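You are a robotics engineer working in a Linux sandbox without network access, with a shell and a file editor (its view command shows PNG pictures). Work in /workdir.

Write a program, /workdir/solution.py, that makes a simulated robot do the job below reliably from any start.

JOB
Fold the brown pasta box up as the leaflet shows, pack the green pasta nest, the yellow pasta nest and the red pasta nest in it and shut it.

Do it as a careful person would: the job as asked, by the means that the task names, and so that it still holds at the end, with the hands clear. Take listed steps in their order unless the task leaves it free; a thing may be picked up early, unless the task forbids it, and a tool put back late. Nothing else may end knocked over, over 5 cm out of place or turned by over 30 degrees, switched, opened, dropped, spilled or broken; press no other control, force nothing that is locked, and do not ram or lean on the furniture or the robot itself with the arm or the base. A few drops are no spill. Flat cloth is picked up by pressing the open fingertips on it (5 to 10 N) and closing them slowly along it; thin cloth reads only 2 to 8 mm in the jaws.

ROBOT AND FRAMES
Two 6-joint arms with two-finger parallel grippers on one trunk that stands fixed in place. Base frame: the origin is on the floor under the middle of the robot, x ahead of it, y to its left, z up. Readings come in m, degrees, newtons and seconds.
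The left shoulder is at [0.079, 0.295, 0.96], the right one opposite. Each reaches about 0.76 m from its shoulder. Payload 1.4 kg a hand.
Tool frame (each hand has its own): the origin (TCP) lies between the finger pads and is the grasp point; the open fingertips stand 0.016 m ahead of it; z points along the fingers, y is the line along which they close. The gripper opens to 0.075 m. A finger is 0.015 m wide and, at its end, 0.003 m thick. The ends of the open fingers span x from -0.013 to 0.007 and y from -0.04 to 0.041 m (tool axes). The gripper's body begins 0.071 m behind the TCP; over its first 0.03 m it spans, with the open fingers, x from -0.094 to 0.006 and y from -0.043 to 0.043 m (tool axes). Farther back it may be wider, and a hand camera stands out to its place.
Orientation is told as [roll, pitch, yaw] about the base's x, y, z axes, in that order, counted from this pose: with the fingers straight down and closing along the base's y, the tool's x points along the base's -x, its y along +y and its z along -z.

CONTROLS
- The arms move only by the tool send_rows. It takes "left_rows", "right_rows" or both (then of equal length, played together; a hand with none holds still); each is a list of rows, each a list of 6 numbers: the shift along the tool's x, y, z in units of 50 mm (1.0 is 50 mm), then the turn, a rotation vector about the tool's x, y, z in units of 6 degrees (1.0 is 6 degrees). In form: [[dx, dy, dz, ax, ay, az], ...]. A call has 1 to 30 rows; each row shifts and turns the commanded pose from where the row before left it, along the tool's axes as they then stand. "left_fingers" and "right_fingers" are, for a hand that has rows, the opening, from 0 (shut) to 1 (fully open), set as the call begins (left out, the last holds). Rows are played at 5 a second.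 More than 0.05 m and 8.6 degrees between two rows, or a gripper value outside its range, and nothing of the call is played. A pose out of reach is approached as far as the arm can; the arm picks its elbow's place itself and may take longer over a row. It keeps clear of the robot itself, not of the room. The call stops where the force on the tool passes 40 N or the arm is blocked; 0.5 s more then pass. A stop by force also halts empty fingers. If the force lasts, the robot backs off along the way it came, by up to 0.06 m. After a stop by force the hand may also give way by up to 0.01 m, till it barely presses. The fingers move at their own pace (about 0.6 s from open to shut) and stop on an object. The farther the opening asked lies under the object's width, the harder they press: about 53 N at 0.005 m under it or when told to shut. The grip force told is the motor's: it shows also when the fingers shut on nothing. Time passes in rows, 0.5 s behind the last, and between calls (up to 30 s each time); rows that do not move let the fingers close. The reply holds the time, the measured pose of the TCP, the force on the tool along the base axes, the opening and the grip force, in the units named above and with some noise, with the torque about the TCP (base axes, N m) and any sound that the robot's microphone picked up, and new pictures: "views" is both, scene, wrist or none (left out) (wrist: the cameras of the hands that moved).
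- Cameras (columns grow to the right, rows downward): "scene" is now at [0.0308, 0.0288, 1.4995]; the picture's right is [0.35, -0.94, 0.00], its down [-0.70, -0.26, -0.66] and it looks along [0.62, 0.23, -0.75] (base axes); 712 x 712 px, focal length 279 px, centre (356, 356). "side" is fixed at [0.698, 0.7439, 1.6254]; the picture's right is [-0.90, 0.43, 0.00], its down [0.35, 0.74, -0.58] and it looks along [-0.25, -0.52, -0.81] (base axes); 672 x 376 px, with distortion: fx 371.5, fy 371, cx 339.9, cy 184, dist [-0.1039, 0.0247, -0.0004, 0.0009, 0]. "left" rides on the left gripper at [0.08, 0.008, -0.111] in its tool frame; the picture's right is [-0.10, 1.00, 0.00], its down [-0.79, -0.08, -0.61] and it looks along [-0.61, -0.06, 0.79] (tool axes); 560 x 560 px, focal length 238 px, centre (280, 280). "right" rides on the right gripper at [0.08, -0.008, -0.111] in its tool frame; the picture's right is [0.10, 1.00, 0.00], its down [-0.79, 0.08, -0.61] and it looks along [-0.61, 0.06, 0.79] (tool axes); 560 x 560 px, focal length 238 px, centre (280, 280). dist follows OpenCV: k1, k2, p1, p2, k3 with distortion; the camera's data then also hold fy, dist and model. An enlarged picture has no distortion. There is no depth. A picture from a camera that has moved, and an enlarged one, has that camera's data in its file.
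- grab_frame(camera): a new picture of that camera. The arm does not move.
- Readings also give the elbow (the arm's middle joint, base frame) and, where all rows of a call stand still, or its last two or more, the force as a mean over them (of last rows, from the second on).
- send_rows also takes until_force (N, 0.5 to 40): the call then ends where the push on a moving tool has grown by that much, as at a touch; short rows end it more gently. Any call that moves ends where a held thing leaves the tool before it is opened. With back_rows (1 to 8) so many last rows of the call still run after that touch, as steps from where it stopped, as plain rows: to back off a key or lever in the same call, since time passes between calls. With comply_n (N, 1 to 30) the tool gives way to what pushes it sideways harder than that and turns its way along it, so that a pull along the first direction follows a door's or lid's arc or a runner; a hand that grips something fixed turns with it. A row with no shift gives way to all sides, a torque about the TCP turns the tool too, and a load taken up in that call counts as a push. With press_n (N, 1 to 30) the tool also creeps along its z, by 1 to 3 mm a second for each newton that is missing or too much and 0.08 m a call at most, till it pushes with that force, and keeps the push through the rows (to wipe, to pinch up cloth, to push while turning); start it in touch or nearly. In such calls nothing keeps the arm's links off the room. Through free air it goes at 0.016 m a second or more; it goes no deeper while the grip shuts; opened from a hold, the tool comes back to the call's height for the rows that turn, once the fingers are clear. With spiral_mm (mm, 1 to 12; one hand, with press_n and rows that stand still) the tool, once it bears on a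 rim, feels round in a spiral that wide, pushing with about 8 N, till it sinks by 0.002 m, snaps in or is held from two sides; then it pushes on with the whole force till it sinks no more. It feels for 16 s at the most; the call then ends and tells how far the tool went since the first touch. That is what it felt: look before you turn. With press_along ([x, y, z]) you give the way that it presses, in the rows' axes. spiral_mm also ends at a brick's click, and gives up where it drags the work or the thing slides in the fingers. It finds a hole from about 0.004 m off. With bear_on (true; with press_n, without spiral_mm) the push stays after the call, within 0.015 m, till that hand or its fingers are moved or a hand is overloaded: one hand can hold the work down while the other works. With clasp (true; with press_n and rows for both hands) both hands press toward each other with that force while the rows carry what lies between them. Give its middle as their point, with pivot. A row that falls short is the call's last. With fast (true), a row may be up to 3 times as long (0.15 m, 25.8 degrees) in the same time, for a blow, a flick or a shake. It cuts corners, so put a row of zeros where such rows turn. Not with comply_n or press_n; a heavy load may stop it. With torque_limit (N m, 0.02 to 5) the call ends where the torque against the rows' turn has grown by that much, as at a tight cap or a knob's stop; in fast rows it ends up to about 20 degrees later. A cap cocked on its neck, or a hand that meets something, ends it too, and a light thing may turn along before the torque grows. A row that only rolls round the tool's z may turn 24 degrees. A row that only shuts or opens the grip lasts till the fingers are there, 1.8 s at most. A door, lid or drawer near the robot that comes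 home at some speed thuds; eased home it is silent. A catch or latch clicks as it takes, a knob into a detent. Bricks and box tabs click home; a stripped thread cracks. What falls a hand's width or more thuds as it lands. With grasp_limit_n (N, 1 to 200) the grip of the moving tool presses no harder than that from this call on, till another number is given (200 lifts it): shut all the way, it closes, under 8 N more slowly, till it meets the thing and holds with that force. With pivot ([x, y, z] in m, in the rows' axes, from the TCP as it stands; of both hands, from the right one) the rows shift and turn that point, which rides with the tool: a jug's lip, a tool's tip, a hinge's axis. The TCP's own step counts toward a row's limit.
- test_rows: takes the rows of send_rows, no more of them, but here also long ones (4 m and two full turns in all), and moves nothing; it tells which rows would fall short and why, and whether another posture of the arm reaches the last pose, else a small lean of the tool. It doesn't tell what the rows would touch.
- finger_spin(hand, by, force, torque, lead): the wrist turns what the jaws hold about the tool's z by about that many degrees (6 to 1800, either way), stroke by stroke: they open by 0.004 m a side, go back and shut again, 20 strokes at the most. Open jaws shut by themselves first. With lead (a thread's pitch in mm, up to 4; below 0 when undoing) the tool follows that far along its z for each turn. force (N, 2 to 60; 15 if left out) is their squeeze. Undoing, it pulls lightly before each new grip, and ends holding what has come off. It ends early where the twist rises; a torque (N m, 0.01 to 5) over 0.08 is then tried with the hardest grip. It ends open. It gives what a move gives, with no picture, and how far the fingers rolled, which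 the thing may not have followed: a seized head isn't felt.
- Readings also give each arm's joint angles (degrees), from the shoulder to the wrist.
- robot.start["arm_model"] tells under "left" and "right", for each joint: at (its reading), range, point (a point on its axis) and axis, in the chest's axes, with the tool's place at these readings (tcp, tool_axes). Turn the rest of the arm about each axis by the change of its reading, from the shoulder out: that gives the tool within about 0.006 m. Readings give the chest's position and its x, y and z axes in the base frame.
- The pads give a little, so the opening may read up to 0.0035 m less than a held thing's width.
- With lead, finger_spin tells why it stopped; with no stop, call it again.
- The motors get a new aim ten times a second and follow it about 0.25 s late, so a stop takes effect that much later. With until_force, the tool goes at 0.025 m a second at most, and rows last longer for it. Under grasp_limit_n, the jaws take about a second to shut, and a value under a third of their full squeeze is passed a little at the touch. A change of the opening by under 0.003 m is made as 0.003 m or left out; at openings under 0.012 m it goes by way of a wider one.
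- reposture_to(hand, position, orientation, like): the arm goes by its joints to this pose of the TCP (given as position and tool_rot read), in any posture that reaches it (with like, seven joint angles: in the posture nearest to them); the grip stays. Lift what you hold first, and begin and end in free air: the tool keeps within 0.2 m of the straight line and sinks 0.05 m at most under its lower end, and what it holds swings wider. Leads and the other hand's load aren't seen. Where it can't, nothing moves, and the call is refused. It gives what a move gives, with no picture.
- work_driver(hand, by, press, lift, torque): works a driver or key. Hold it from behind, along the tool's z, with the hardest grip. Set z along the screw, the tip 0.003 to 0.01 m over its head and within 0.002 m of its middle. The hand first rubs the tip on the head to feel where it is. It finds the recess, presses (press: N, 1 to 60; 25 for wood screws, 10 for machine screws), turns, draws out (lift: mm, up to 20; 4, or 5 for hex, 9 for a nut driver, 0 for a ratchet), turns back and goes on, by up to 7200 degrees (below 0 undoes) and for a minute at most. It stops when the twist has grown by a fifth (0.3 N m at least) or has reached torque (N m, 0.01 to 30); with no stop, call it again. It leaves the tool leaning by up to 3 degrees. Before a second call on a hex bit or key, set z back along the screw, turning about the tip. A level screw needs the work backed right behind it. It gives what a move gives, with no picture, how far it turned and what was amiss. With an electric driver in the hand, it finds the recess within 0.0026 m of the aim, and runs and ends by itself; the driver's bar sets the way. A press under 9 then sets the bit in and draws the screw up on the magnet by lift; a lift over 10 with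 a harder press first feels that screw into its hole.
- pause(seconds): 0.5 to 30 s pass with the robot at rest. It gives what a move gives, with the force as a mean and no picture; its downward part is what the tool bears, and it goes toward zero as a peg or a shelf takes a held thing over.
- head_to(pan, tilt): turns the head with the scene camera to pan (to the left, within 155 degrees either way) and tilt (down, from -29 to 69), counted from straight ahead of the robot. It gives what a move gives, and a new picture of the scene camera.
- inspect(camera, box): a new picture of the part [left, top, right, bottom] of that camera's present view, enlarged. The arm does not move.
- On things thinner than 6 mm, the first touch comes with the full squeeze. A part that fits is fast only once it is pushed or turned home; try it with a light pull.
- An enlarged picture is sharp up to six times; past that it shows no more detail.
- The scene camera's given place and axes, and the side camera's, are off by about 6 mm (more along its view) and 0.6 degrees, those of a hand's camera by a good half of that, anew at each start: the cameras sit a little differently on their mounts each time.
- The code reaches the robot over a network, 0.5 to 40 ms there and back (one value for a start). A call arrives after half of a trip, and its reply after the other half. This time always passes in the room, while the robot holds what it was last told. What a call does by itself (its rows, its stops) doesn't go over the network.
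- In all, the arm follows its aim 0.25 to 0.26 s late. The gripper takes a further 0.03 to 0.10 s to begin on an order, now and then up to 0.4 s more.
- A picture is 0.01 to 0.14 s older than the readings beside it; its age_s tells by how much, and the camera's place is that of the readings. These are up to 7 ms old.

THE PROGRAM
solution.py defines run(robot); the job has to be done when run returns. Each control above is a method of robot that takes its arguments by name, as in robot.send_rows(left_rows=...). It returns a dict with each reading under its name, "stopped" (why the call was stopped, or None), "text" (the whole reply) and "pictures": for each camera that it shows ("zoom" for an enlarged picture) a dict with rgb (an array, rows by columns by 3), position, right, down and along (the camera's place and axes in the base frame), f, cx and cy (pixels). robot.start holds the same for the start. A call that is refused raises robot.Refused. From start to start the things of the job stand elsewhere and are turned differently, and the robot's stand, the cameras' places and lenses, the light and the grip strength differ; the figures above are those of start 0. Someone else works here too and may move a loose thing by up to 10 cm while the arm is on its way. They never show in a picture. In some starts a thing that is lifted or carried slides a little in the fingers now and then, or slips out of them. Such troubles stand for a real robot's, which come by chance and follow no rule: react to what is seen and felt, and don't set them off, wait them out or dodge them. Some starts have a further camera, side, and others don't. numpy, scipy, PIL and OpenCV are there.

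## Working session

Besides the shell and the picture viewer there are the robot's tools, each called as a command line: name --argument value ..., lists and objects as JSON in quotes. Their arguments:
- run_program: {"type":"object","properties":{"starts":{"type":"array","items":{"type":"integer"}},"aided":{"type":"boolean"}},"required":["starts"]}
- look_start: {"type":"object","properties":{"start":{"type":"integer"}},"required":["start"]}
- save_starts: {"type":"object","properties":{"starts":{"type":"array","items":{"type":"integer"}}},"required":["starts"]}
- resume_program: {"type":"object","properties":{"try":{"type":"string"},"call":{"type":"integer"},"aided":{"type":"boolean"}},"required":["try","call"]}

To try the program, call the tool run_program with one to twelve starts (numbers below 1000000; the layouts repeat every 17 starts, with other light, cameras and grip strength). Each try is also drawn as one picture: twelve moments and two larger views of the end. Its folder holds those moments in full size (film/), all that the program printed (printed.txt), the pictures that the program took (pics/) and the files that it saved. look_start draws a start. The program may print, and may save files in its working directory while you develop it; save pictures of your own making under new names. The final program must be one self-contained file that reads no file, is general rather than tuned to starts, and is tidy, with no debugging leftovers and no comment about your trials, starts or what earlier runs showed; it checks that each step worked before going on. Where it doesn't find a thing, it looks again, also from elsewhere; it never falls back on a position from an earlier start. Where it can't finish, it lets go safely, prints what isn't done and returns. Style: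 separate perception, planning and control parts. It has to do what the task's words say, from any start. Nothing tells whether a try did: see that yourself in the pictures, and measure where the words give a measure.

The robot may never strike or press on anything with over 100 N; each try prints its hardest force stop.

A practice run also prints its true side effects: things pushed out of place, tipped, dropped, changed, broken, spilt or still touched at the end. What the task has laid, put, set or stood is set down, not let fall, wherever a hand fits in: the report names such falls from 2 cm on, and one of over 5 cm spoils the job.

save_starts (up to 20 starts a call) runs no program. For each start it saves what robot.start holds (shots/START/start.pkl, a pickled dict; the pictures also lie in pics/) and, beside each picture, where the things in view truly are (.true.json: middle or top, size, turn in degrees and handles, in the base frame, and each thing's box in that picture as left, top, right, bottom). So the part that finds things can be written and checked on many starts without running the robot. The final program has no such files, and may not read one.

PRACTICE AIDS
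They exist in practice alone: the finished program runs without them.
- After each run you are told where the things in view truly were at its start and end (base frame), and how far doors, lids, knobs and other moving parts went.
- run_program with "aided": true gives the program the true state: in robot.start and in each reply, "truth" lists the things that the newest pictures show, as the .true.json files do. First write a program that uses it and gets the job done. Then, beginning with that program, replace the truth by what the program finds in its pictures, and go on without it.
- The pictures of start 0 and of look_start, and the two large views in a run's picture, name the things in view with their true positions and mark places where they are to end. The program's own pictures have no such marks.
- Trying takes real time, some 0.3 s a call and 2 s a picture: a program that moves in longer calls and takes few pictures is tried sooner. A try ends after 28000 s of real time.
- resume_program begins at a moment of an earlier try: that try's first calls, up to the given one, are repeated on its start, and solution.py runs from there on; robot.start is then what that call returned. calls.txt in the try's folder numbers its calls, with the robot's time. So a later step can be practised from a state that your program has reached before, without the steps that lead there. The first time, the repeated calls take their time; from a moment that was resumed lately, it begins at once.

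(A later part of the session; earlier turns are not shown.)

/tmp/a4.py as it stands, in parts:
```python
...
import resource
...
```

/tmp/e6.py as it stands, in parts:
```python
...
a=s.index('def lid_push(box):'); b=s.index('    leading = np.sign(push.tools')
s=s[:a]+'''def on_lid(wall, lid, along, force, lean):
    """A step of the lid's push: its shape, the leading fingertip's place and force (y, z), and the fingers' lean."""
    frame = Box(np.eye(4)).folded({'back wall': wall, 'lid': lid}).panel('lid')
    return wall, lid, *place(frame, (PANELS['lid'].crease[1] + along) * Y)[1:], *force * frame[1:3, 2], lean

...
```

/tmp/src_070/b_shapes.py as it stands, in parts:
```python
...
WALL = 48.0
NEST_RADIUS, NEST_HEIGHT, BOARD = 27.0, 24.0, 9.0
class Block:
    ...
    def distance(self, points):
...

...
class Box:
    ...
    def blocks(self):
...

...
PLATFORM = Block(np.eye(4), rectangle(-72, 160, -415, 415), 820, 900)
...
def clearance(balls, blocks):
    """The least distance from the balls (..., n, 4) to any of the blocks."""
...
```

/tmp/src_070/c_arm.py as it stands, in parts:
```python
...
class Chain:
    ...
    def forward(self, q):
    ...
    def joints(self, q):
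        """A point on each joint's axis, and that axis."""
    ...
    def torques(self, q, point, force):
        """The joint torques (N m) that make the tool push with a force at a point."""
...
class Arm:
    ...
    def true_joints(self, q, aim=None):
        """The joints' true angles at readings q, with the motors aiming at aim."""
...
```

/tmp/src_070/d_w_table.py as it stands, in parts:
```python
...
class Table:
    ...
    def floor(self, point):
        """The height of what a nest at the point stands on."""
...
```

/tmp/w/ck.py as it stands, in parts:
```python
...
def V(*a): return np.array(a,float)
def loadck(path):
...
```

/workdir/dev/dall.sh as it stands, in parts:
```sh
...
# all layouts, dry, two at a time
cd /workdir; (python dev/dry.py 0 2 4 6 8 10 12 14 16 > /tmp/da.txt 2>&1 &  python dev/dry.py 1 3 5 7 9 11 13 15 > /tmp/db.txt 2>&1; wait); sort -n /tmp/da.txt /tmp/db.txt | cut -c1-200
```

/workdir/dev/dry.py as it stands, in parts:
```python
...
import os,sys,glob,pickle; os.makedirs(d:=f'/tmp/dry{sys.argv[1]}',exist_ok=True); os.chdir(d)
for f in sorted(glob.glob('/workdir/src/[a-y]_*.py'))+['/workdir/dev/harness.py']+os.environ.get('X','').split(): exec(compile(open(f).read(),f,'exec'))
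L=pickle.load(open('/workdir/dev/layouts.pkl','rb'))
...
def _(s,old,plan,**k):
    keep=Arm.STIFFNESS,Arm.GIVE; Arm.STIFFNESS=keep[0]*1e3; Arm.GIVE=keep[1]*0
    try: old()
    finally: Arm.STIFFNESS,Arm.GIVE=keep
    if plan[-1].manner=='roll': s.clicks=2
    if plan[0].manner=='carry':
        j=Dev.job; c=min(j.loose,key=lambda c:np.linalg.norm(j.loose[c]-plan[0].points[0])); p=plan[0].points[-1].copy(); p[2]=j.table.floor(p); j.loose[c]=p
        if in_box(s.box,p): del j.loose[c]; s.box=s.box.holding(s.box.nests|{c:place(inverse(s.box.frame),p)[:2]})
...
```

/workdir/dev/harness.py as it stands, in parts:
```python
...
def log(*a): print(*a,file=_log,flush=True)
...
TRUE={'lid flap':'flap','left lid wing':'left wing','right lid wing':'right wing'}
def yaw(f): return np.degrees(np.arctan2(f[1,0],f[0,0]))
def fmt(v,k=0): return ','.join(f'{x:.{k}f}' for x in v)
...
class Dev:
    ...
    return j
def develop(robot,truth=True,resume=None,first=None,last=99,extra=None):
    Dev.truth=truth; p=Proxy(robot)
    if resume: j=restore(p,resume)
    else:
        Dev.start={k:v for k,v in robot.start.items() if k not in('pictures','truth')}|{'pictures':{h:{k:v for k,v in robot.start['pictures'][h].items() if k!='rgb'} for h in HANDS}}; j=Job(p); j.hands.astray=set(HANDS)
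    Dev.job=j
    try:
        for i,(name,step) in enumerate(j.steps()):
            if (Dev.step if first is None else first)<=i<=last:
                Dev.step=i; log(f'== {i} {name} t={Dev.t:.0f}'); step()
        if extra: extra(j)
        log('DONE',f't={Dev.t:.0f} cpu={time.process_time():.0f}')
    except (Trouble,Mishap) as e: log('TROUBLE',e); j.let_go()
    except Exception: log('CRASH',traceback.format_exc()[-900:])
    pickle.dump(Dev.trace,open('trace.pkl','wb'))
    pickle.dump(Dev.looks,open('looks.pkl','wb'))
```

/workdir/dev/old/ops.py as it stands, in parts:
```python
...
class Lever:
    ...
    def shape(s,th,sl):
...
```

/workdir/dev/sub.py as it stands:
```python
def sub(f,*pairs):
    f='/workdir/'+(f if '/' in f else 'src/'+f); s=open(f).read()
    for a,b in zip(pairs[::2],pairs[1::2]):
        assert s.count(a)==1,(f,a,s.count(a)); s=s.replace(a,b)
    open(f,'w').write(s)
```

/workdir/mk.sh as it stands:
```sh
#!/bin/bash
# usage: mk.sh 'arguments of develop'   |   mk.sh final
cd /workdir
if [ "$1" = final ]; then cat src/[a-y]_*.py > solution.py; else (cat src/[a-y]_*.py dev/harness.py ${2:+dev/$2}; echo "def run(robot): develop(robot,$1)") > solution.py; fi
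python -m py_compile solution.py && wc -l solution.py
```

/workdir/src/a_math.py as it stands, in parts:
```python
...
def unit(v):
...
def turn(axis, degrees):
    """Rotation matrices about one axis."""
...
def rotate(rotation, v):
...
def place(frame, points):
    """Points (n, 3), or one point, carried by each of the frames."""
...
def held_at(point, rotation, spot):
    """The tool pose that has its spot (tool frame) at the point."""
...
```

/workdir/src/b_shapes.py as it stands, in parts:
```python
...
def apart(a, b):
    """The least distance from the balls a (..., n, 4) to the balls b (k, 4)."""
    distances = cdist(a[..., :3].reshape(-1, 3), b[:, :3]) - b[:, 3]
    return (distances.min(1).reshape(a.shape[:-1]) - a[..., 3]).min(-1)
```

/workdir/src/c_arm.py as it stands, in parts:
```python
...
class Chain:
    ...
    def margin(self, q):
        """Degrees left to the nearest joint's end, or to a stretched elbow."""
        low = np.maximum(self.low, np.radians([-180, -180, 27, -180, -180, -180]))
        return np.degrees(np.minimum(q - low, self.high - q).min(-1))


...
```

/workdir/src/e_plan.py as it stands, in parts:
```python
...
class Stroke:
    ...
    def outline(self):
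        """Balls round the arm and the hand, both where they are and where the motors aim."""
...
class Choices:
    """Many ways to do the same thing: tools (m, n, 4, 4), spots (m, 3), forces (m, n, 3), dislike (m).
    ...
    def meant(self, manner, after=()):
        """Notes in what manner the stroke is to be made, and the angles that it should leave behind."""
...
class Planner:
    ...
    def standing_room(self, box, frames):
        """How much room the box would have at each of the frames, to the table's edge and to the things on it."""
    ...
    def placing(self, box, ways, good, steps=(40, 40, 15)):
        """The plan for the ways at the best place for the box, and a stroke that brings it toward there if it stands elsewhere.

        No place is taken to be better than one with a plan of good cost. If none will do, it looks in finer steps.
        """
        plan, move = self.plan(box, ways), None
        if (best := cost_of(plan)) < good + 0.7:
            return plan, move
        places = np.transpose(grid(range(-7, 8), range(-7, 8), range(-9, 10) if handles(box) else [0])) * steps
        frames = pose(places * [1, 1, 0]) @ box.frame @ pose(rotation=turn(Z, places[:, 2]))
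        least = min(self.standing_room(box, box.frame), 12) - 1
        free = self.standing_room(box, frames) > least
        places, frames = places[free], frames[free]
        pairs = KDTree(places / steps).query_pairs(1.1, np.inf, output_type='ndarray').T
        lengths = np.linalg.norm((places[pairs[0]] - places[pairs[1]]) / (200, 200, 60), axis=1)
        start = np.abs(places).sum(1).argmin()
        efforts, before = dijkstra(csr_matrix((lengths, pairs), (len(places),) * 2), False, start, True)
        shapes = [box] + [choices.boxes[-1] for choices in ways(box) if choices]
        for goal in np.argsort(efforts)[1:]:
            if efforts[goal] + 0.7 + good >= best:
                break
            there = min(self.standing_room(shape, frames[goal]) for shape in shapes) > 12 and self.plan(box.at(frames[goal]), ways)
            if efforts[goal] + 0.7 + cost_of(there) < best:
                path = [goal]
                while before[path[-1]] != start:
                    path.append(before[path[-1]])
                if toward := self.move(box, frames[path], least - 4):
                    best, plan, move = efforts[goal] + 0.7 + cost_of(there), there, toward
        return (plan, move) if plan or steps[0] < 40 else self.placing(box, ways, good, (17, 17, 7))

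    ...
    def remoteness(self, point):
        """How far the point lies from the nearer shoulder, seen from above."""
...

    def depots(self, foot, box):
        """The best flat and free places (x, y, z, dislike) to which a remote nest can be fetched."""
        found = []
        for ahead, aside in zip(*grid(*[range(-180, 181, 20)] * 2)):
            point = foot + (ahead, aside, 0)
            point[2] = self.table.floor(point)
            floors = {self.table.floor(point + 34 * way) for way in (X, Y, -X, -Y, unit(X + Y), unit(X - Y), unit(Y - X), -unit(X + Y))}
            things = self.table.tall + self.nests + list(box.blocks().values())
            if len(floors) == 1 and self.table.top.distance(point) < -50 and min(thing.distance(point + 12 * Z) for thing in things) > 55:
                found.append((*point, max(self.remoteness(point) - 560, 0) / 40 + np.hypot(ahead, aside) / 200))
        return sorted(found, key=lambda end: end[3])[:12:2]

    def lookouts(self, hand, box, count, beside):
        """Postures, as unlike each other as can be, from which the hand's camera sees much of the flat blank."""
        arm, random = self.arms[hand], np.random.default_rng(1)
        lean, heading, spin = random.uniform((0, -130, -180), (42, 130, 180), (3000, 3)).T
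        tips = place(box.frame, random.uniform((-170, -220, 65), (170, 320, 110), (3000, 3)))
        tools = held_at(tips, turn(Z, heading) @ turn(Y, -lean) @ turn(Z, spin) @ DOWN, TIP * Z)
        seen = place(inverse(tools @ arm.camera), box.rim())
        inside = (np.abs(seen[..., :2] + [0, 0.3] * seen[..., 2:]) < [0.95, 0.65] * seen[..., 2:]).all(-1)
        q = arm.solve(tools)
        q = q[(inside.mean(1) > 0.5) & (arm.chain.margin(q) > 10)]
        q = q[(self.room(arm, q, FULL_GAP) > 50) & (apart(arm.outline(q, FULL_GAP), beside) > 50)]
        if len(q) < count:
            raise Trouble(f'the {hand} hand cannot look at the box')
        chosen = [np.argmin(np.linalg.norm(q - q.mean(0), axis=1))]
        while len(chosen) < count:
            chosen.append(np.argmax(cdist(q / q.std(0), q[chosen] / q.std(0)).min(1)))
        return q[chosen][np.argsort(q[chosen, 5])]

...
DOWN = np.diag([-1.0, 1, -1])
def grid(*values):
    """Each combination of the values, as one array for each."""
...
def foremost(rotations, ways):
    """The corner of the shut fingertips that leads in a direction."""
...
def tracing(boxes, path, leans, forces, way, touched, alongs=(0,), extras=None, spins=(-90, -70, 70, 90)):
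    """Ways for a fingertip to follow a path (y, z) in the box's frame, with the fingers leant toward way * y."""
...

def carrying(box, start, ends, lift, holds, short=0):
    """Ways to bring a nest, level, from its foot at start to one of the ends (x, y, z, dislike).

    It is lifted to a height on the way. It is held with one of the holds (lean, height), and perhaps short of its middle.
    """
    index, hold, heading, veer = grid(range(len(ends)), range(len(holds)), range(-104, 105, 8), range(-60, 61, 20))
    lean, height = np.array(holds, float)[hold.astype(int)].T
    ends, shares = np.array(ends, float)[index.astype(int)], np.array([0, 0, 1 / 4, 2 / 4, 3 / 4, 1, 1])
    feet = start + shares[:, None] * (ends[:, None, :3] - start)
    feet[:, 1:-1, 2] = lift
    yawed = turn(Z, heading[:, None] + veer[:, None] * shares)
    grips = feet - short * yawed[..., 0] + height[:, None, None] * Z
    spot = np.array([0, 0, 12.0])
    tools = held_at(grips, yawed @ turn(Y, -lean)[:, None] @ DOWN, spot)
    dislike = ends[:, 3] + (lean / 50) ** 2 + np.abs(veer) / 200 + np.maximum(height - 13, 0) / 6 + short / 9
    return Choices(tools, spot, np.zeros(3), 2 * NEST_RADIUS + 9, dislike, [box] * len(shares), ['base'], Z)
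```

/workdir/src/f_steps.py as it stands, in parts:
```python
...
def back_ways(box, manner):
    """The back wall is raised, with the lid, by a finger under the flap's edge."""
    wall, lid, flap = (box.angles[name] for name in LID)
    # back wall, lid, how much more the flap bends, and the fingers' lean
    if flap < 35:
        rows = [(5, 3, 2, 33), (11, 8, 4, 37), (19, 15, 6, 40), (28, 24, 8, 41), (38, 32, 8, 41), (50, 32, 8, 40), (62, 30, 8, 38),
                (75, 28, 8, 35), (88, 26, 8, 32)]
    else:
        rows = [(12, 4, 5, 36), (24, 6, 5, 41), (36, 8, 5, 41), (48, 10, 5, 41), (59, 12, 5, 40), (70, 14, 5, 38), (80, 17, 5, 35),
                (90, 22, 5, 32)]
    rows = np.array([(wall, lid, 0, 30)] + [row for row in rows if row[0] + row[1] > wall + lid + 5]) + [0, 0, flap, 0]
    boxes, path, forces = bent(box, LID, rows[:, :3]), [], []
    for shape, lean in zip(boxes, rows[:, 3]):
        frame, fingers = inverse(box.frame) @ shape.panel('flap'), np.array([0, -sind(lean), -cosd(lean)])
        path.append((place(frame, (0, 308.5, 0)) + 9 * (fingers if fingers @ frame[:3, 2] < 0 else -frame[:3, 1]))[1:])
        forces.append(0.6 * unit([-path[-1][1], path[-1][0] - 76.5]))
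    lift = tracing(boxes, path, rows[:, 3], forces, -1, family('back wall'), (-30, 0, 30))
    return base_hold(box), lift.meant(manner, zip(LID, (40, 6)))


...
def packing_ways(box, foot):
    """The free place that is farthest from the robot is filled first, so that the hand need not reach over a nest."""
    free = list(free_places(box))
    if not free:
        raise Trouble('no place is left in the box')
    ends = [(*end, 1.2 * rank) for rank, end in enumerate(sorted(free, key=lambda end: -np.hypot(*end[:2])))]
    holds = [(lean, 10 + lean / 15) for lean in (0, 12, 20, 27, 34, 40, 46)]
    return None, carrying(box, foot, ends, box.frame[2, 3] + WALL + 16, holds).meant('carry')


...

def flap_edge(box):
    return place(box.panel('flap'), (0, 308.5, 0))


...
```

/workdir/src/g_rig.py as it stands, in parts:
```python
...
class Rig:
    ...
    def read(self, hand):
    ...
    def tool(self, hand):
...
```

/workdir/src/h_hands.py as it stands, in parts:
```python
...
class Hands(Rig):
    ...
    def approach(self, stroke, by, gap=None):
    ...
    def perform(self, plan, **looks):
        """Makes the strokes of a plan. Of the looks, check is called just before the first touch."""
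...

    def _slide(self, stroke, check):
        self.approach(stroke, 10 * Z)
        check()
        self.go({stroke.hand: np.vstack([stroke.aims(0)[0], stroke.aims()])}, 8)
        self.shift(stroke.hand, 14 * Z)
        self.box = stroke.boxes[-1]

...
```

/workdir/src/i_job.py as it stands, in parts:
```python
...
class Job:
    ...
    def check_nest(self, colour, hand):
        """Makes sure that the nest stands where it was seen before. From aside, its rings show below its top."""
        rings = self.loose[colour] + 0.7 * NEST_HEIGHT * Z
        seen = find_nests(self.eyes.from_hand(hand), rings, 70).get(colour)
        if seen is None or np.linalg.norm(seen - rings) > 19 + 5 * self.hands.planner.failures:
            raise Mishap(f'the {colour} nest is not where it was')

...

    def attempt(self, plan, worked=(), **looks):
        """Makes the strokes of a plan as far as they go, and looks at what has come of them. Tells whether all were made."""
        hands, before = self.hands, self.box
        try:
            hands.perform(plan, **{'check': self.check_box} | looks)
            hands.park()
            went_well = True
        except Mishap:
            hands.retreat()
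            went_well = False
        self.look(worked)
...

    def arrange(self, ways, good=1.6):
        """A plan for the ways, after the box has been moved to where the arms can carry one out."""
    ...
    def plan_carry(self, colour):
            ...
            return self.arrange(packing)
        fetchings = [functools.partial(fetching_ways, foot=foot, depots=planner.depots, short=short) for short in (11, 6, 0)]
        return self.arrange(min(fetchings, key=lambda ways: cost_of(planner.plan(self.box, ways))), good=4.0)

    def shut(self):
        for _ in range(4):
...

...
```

```bash
cd /workdir; cat > /tmp/a5.py <<'P'
exec(open('/workdir/dev/ck.py').read())
pl,box,c=loadck('/workdir/runs/071_start14/ck/346.pkl'); arm=pl.arms['left']; print(np.degrees(arm.offsets),arm.shift,box.frame[2,3])
for t in pickle.load(open('/workdir/runs/071_start14/trace.pkl','rb')):
    if t['call'] in (313,326,327,351,353,356,357,367,392,394) and 'left' in t:
        q,aim,F,T,spot=t['left']; tool=arm.tool(arm.true_joints(q,aim))
        exp=arm.chain.torques(q,place(arm.chain.forward(q),spot),V(0,0,-9))
        print(t['call'],'q',np.degrees(q).round(),'tq',(arm.STIFFNESS*(aim-q)).round(1),'9N',exp.round(1),'F',F,'tip',place(tool,spot).round(),'plat',clearance(arm.outline(q,0),[PLATFORM]).round())
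P
python /tmp/a5.py; ls runs/071_start14/film; grep -n "push:l.*z(.*-[0-9]*,-8[0-9])" runs/07[01]*/log.txt | wc -l; for d in runs/07[01]*; do awk '/== 8/{p=1} /== 9/{p=0} p' $d/log.txt | grep -A3 '^     push' | grep '^     \.' | head -2 | cut -c8-48 | tr '\n' ' '; awk '/== 8/{p=1} /== 9/{p=0} p' $d/log.txt | grep -B1 -A0 'PLAN hold.*push' | grep LOOK | head -1 | sed 's/.*@\([^ ]*\).* P=\([0-9]*\).*/@\1 P=\2/' | tr '\n' ' '; echo ${d#runs/}; done
```

```text
[-0.7 -0.1  0.6 -0.5 -1.3  1. ] [-1.1  3.3  0.5] 748.078741937806
313 q [ 31.  35. 103.  42.  91.  -1.] tq [-0.4  1.3  1.4 -0.2  0.  -0. ] 9N [ 0.   2.9  1.5 -0.4 -0.   0. ] F [-0.2, -0.4, 1.9] tip [349. 136. 749.] plat 79.0
326 q [-20.  19. 141.  28. 102.  41.] tq [-2.4  2.7  2.5 -0.6  0.  -0. ] 9N [ 0.   1.4  0.6 -0.6 -0.   0.1] F [-0.9, 1.7, 8.1] tip [222. 362. 749.] plat 24.0
327 q [-18.  20. 139.  30. 103.  42.] tq [-0.3  1.7 -1.7 -1.9 -1.5  0.4] 9N [ 0.   1.4  0.6 -0.7 -0.   0.1] F [-9.6, 4.8, 0.2] tip [222. 360. 751.] plat 31.0
351 q [-80.  31. 128.  39.  68. -40.] tq [ 0.1  5.3  1.  -1.1  0.3 -0.2] 9N [ 0.   1.5  0.3 -1.   0.4 -0.2] F [-2.0, 7.2, 18.3] tip [134. 480. 753.] plat 38.0
353 q [-79.  29. 129.  40.  67. -39.] tq [-0.8  2.7 -1.4 -0.  -0.1 -0. ] 9N [ 0.   1.4  0.3 -1.   0.4 -0.2] F [-0.3, 2.3, -1.9] tip [138. 470. 761.] plat 30.0
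356 q [-10.  -4. 119.  45.  65.  38.] tq [-1.1  0.2 -1.   0.   0.   0. ] 9N [ 0.   2.4  2.6  0.4  0.9 -0.2] F [-1.0, 0.2, -0.7] tip [362. 250. 949.] plat 96.0
357 q [-76.  13. 123.  68.  57. -39.] tq [-0.8  2.9 -1.  -0.1  0.1 -0.1] 9N [ 0.   1.3  0.7 -1.2  0.6 -0.3] F [0.3, -3.2, 0.9] tip [172. 438. 879.] plat 24.0
367 q [-79.  29. 128.  40.  67. -39.] tq [ 0.6  3.2 -1.7 -0.1 -0.   0. ] 9N [ 0.   1.5  0.3 -1.   0.4 -0.2] F [-1.0, 0.0, 1.5] tip [139. 472. 760.] plat 31.0
392 q [-89.  39. 119.  48.  73. -19.] tq [-0.5  7.4 -1.9 -1.5  0.4 -0.2] 9N [ 0.   1.4 -0.  -1.4  0.3 -0.2] F [-3.9, 7.9, 16.1] tip [106. 481. 758.] plat 33.0
394 q [-88.  37. 120.  49.  72. -18.] tq [-0.8  2.1 -1.3 -0.  -0.1 -0. ] 9N [ 0.   1.4 -0.  -1.4  0.3 -0.2] F [-1.2, 2.1, -0.3] tip [110. 477. 765.] plat 30.0
00_0s.png
01_42s.png
02_92s.png
03_121s.png
04_172s.png
05_244s.png
06_353s.png
07_508s.png
08_710s.png
09_841s.png
10_990s.png
11_1157s.png
20
338 l 39,315,4 F-2,-3,-14 R16 ||  340 l 32,307,8 F1,0,1 R3 | r -33,-41,1 F0 @439,186,40 P=21 070_start10
327 l 1,316,4 F-0,-2,-13 R17 ||  329 l 0,307,6 F1,2,4 R2 | r -29,-22,2 F-0 @408,205,28 P=20 070_start13
070_start15
330 l 30,320,4 F2,-6,-19 R18 ||  332 l 29,311,6 F0,-2,-3 R4 | r 2,-41,5 F- @411,186,29 P=20 070_start16
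388 l 27,319,2 F3,-10,-20 R23 || @453,58, 390 l 30,308,6 F1,-3,-4 R3 | r 1,-39,3 F- @453,57,33 P=20 070_start2
070_start37
375 l -1,303,19 F-2,-3,-3 R2 | r -62,-25, 377 l -0,-6,200 F-1,-2,-3 R6 | r -61,-26, @484,127,47 P=37 070_start6
341 l 31,307,10 F-0,-1,-1 R2 | r -32,-39, 344 l 29,-5,201 F-0,-2,-2 R5 | r -32,-40, @434,187,43 P=27 070_start7
362 l 36,314,8 F-3,-4,-14 R19 ||  364 l 31,307,13 F0,-1,-0 R1 | r -30,-39,2 @407,133,30 P=26 071_start0
342 l -2,317,3 F1,-2,-11 R14 ||  344 l -3,306,6 F1,1,2 R5 | r -0,-26,3 F1, @435,94,-2 P=22 071_start11
352 l 34,313,3 F2,-3,-10 R29 ||  354 l 30,304,6 F0,8,11 R4 | r -1,-22,2 F- @453,26,33 P=27 071_start12
351 l 2,316,5 F-2,-4,-17 R20 || @360,258, 353 l -2,307,13 F-0,-1,-2 R3 | r -29,-25, @359,257,46 P=24 071_start14
372 l -4,307,7 F0,1,1 R3 | r -2,-24,1 F0, 375 l -0,-4,199 F1,-3,-4 R4 | r -2,-25,1  @469,97,3 P=27 071_start15
330 l 4,318,4 F-1,-4,-15 R19 ||  332 l -2,311,5 F1,-1,-0 R4 | r -28,-27,6  @408,183,30 P=20 071_start16
346 l 0,306,8 F1,1,-0 R4 | r 1,-30,2 F-1, 348 l 1,-5,196 F1,-2,-2 R3 | r 0,-30,2 F- @438,97,2 P=30 071_start37
071_start4
```

```bash
cd /workdir; python - <<'P'
exec(open('/workdir/dev/sub.py').read())
sub('b_shapes.py',"""    distances = cdist(a[..., :3].reshape(-1, 3), b[:, :3]) - b[:, 3]
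    return (distances.min(1).reshape(a.shape[:-1]) - a[..., 3]).min(-1)
""","""    centres = a[..., :3].reshape(-1, 3)
    distances = np.concatenate([(cdist(part, b[:, :3]) - b[:, 3]).min(1) for part in np.array_split(centres, len(centres) // 400 + 1)])
    return (distances.reshape(a.shape[:-1]) - a[..., 3]).min(-1)
""")
sub('c_arm.py',"""\"\"\"Degrees left to the nearest joint's end, or to a stretched elbow.\"\"\"
        low = np.maximum(self.low, np.radians([-180, -180, 27,""","""\"\"\"Degrees left to the nearest joint's end, to a stretched elbow or to an arm that points away from the table.\"\"\"
        low = np.maximum(self.low, np.radians([-76, -180, 27,""")
s=open('/workdir/src/e_plan.py').read()
i=s.index("def carrying(")
s=s[:i]+'''def carrying(box, start, ends):
    """Ways to lift a nest, level, from its foot at start over the box's walls to one of the ends (x, y, z, dislike)."""
    index, lean, heading, veer = grid(range(len(ends)), (0, 12, 20, 27, 34, 40, 46), range(-104, 105, 8), range(-60, 61, 20))
    ends, shares = np.array(ends, float)[index.astype(int)], np.array([0, 0, 1 / 4, 2 / 4, 3 / 4, 1, 1])
    feet = start + shares[:, None] * (ends[:, None, :3] - start)
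    feet[:, 1:-1, 2] = box.frame[2, 3] + WALL + 16
    rotations, spot = turn(Z, heading[:, None] + veer[:, None] * shares) @ turn(Y, -lean)[:, None] @ DOWN, 12 * Z
    tools = held_at(feet + (10 + lean / 15)[:, None, None] * Z, rotations, spot)
    dislike = ends[:, 3] + (lean / 50) ** 2 + np.abs(veer) / 200
    return Choices(tools, spot, np.zeros(3), 2 * NEST_RADIUS + 9, dislike, [box] * len(shares), ['base'], Z)


def dragging(box, start, ends):
    """Ways to draw a nest from start to one of the ends (x, y, z, dislike), with the shut fingertips pressed lightly on its top."""
    index, lean, heading, spin = grid(range(len(ends)), range(40, 69, 4), range(-64, 65, 6), (-90, -55, 55, 90))
    ends, shares = np.array(ends, float)[index.astype(int)], np.linspace(0, 1, 5)
    rotations = turn(Z, heading) @ turn(Y, -lean) @ turn(Z, spin) @ DOWN
    spots, way = foremost(rotations, -Z), ends[:, None, :3] - start
    tools = held_at(start + NEST_HEIGHT * Z + shares[:, None] * way - 5 * unit(way), rotations[:, None], spots[:, None])
    forces = np.c_[[0, 1.5, 1.5, 1.5, 1.5]] * unit(way) - 4 * Z
    return Choices(tools, spots, forces, 0, ends[:, 3] + (lean / 70) ** 2, [box] * len(shares), [], Z)
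'''
open('/workdir/src/e_plan.py','w').write(s)
i=s.index("    def depots("); j=s.index("    def lookouts(")
sub('e_plan.py',s[i:j],'''    def depots(self, foot, box):
        """The best flat and free places (x, y, z, dislike) to which a remote nest can be drawn."""
        def room(points):
            return min(thing.distance(points + 12 * Z).min() for thing in things)

        things, found = self.table.tall + self.nests + list(box.blocks().values()), []
        for ahead, aside in zip(*grid(*[range(-180, 181, 20)] * 2)):
            point = foot + (ahead, aside, 0)
            if self.remoteness(point) > self.remoteness(foot) - 25 or self.table.top.distance(point) > -50:
                continue
            floors = {self.table.floor(point + rotate(turn(Z, angle), 34 * X)) for angle in range(0, 360, 45)}
            point[2] = max(floors)
            if len(floors) == 1 and point[2] < foot[2] + 3 and room(point) > 55 and room(np.linspace(foot, point, 9)[1:]) > NEST_RADIUS:
                found.append((*point, max(self.remoteness(point) - 560, 0) / 40 + np.hypot(ahead, aside) / 200 + (foot[2] - point[2]) / 5))
        return sorted(found, key=lambda end: end[3])[:12:2]

''')
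s=open('/workdir/src/f_steps.py').read()
i=s.index("    holds = [(lean, 10 + lean / 15)"); j=s.index("def flap_edge")
sub('f_steps.py',s[i:j],'''    return None, carrying(box, foot, ends).meant('carry')


def fetching_ways(box, foot, depots):
    """A nest that is too remote to be gripped well is drawn nearer."""
    return None, dragging(box, foot, depots(foot, box) or [(*foot - X, np.inf)]).meant('slide')


''',
"""    lift = tracing(boxes, path, rows[:, 3], forces, -1,""","""    forces = np.array(forces)
    forces[:3, 0] -= np.array([1, 0.8, 0.4]) * (2.5 if flap < 35 else 1)
    lift = tracing(boxes, path, rows[:, 3], forces, -1,""")
sub('h_hands.py',"""    def _slide(self, stroke, check):
        self.approach(stroke, 10 * Z)""","""    def _slide(self, stroke, check):
        self.approach(stroke, 30 * Z)""")
s=open('/workdir/src/i_job.py').read()
i=s.index("        fetchings = ["); j=s.index("    def shut(")
sub('i_job.py',s[i:j],"""        return self.arrange(functools.partial(fetching_ways, foot=foot, depots=planner.depots), good=3.0)

""","""    def attempt(self, plan, worked=(), **looks):
        \"\"\"Makes the strokes of a plan as far as they go, and looks at what has come of them. Tells whether all were made.\"\"\"
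        hands, before = self.hands, self.box
        try:
            hands.perform(plan, **{'check': self.check_box} | looks)
""","""    def attempt(self, plan, worked=(), check=None, **looks):
        \"\"\"Makes the strokes of a plan as far as they go, and looks at what has come of them. Tells whether all were made.

        The last check before the touch is left out where a closer look has twice shown that nothing has moved.
        \"\"\"
        hands, before = self.hands, self.box
        try:
            hands.perform(plan, check=(check or self.check_box) if hands.planner.failures < 2 else lambda: None, **looks)
""","> 19 + 5 * self.hands.planner.failures:","> 21:")
sub('dev/harness.py',"def develop(robot,truth=True,resume=None,first=None,last=99,extra=None):","def develop(robot,truth=True,resume=None,first=None,last=99,extra=None,only=range(99)):",
"<=i<=last:","<=i<=last and i in only:","t={Dev.t:.0f}'); step()","t={Dev.t:.0f} mem={mem()}'); step()","cpu={time.process_time():.0f}')","cpu={time.process_time():.0f} mem={mem()}')",
"def yaw(f)","def mem(): import resource; return resource.getrusage(resource.RUSAGE_SELF).ru_maxrss//1024\ndef yaw(f)")
sub('dev/dry.py',"if plan[0].manner=='carry':","if plan[0].manner=='carry' or plan[0].manner=='slide' and Dev.step>12:")
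P
cat > /tmp/a3.py <<'P'
exec(open('/workdir/dev/ck.py').read())
for run in ('071_start0','071_start16','070_start16','070_start7','070_start10','070_start13','070_start6'):
    ck=[l for l in open(f'/workdir/runs/{run}/log.txt').read().split('== 15')[0].split('\n') if 'NESTS' in l][-1].split('#')[1].split()[0]
    pl,box,c=loadck(f'/workdir/runs/{run}/ck/{ck}.pkl')
    foot=c['job']['loose']['red']; pl.nests=[]; t=time.time(); move=None
    f=functools.partial(fetching_ways,foot=foot,depots=pl.depots)
    plan,move=pl.placing(box,f,3.0)
    s=plan[0]; print(run,round(pl.remoteness(foot)),s.hand,round(s.cost,1),'lean',round(np.degrees(np.arccos(-s.tools[0,2,2]))),'x',s.tools[0,:3,0],'elbow',np.degrees(s.joints[:,2].min()).round(),s.points[-1],move and (move.boxes[-1].frame[:2,3],yaw(move.boxes[-1].frame)),round(time.time()-t),mem())
P
python /tmp/a3.py; python /tmp/a4.py 2>&1 | head -3
```

```text
071_start0 709 left 1.3 lean 48 x [ 0.6  0.8 -0. ] elbow 46.0 [ 589.4 -109.3  782.1] None 0 126
071_start16 722 left 1.6 lean 52 x [ 0.6  0.8 -0. ] elbow 46.0 [585.1 -87.6 779.8] None 0 130
070_start16 722 left 1.6 lean 52 x [ 0.6  0.8 -0. ] elbow 46.0 [585.4 -87.5 779.9] None 0 130
070_start7 695 right 1.2 lean 44 x [-0.1  1.  -0. ] elbow 46.0 [ 584.9 -128.   782. ] None 0 130
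070_start10 683 right 1.0 lean 40 x [-0.  1. -0.] elbow 44.0 [ 607.5 -173.1  780.6] None 0 130
070_start13 680 left 1.2 lean 44 x [ 0.6  0.8 -0. ] elbow 48.0 [556.  -30.3 779.5] None 0 130
070_start6 695 right 1.0 lean 40 x [-0.1  1.  -0. ] elbow 49.0 [ 604.3 -159.2  781.2] None 0 130
96
271 14 [('hold', np.float64(1.7)), ('nudge', np.float64(0.9)), ('push', np.float64(0.3))] None
271
```

```bash
cd /workdir; python - <<'P'
exec(open('/workdir/dev/sub.py').read())
sub('e_plan.py',"free = self.standing_room(box, frames) > least","free = np.concatenate([self.standing_room(box, part) for part in np.array_split(frames, 25)]) > least")
P
python /tmp/a4.py 2>&1 | head -3; ./mk.sh 'truth="big",only=(0,13,14,15)'; python dev/dry.py 14 
```

```text
96
117 14 [('hold', np.float64(1.7)), ('nudge', np.float64(0.9)), ('push', np.float64(0.3))] None
117
2550 solution.py
14 calls 375 real 89: [16 shutting the lid] DONE t=818 cpu=90 mem=145; 
```

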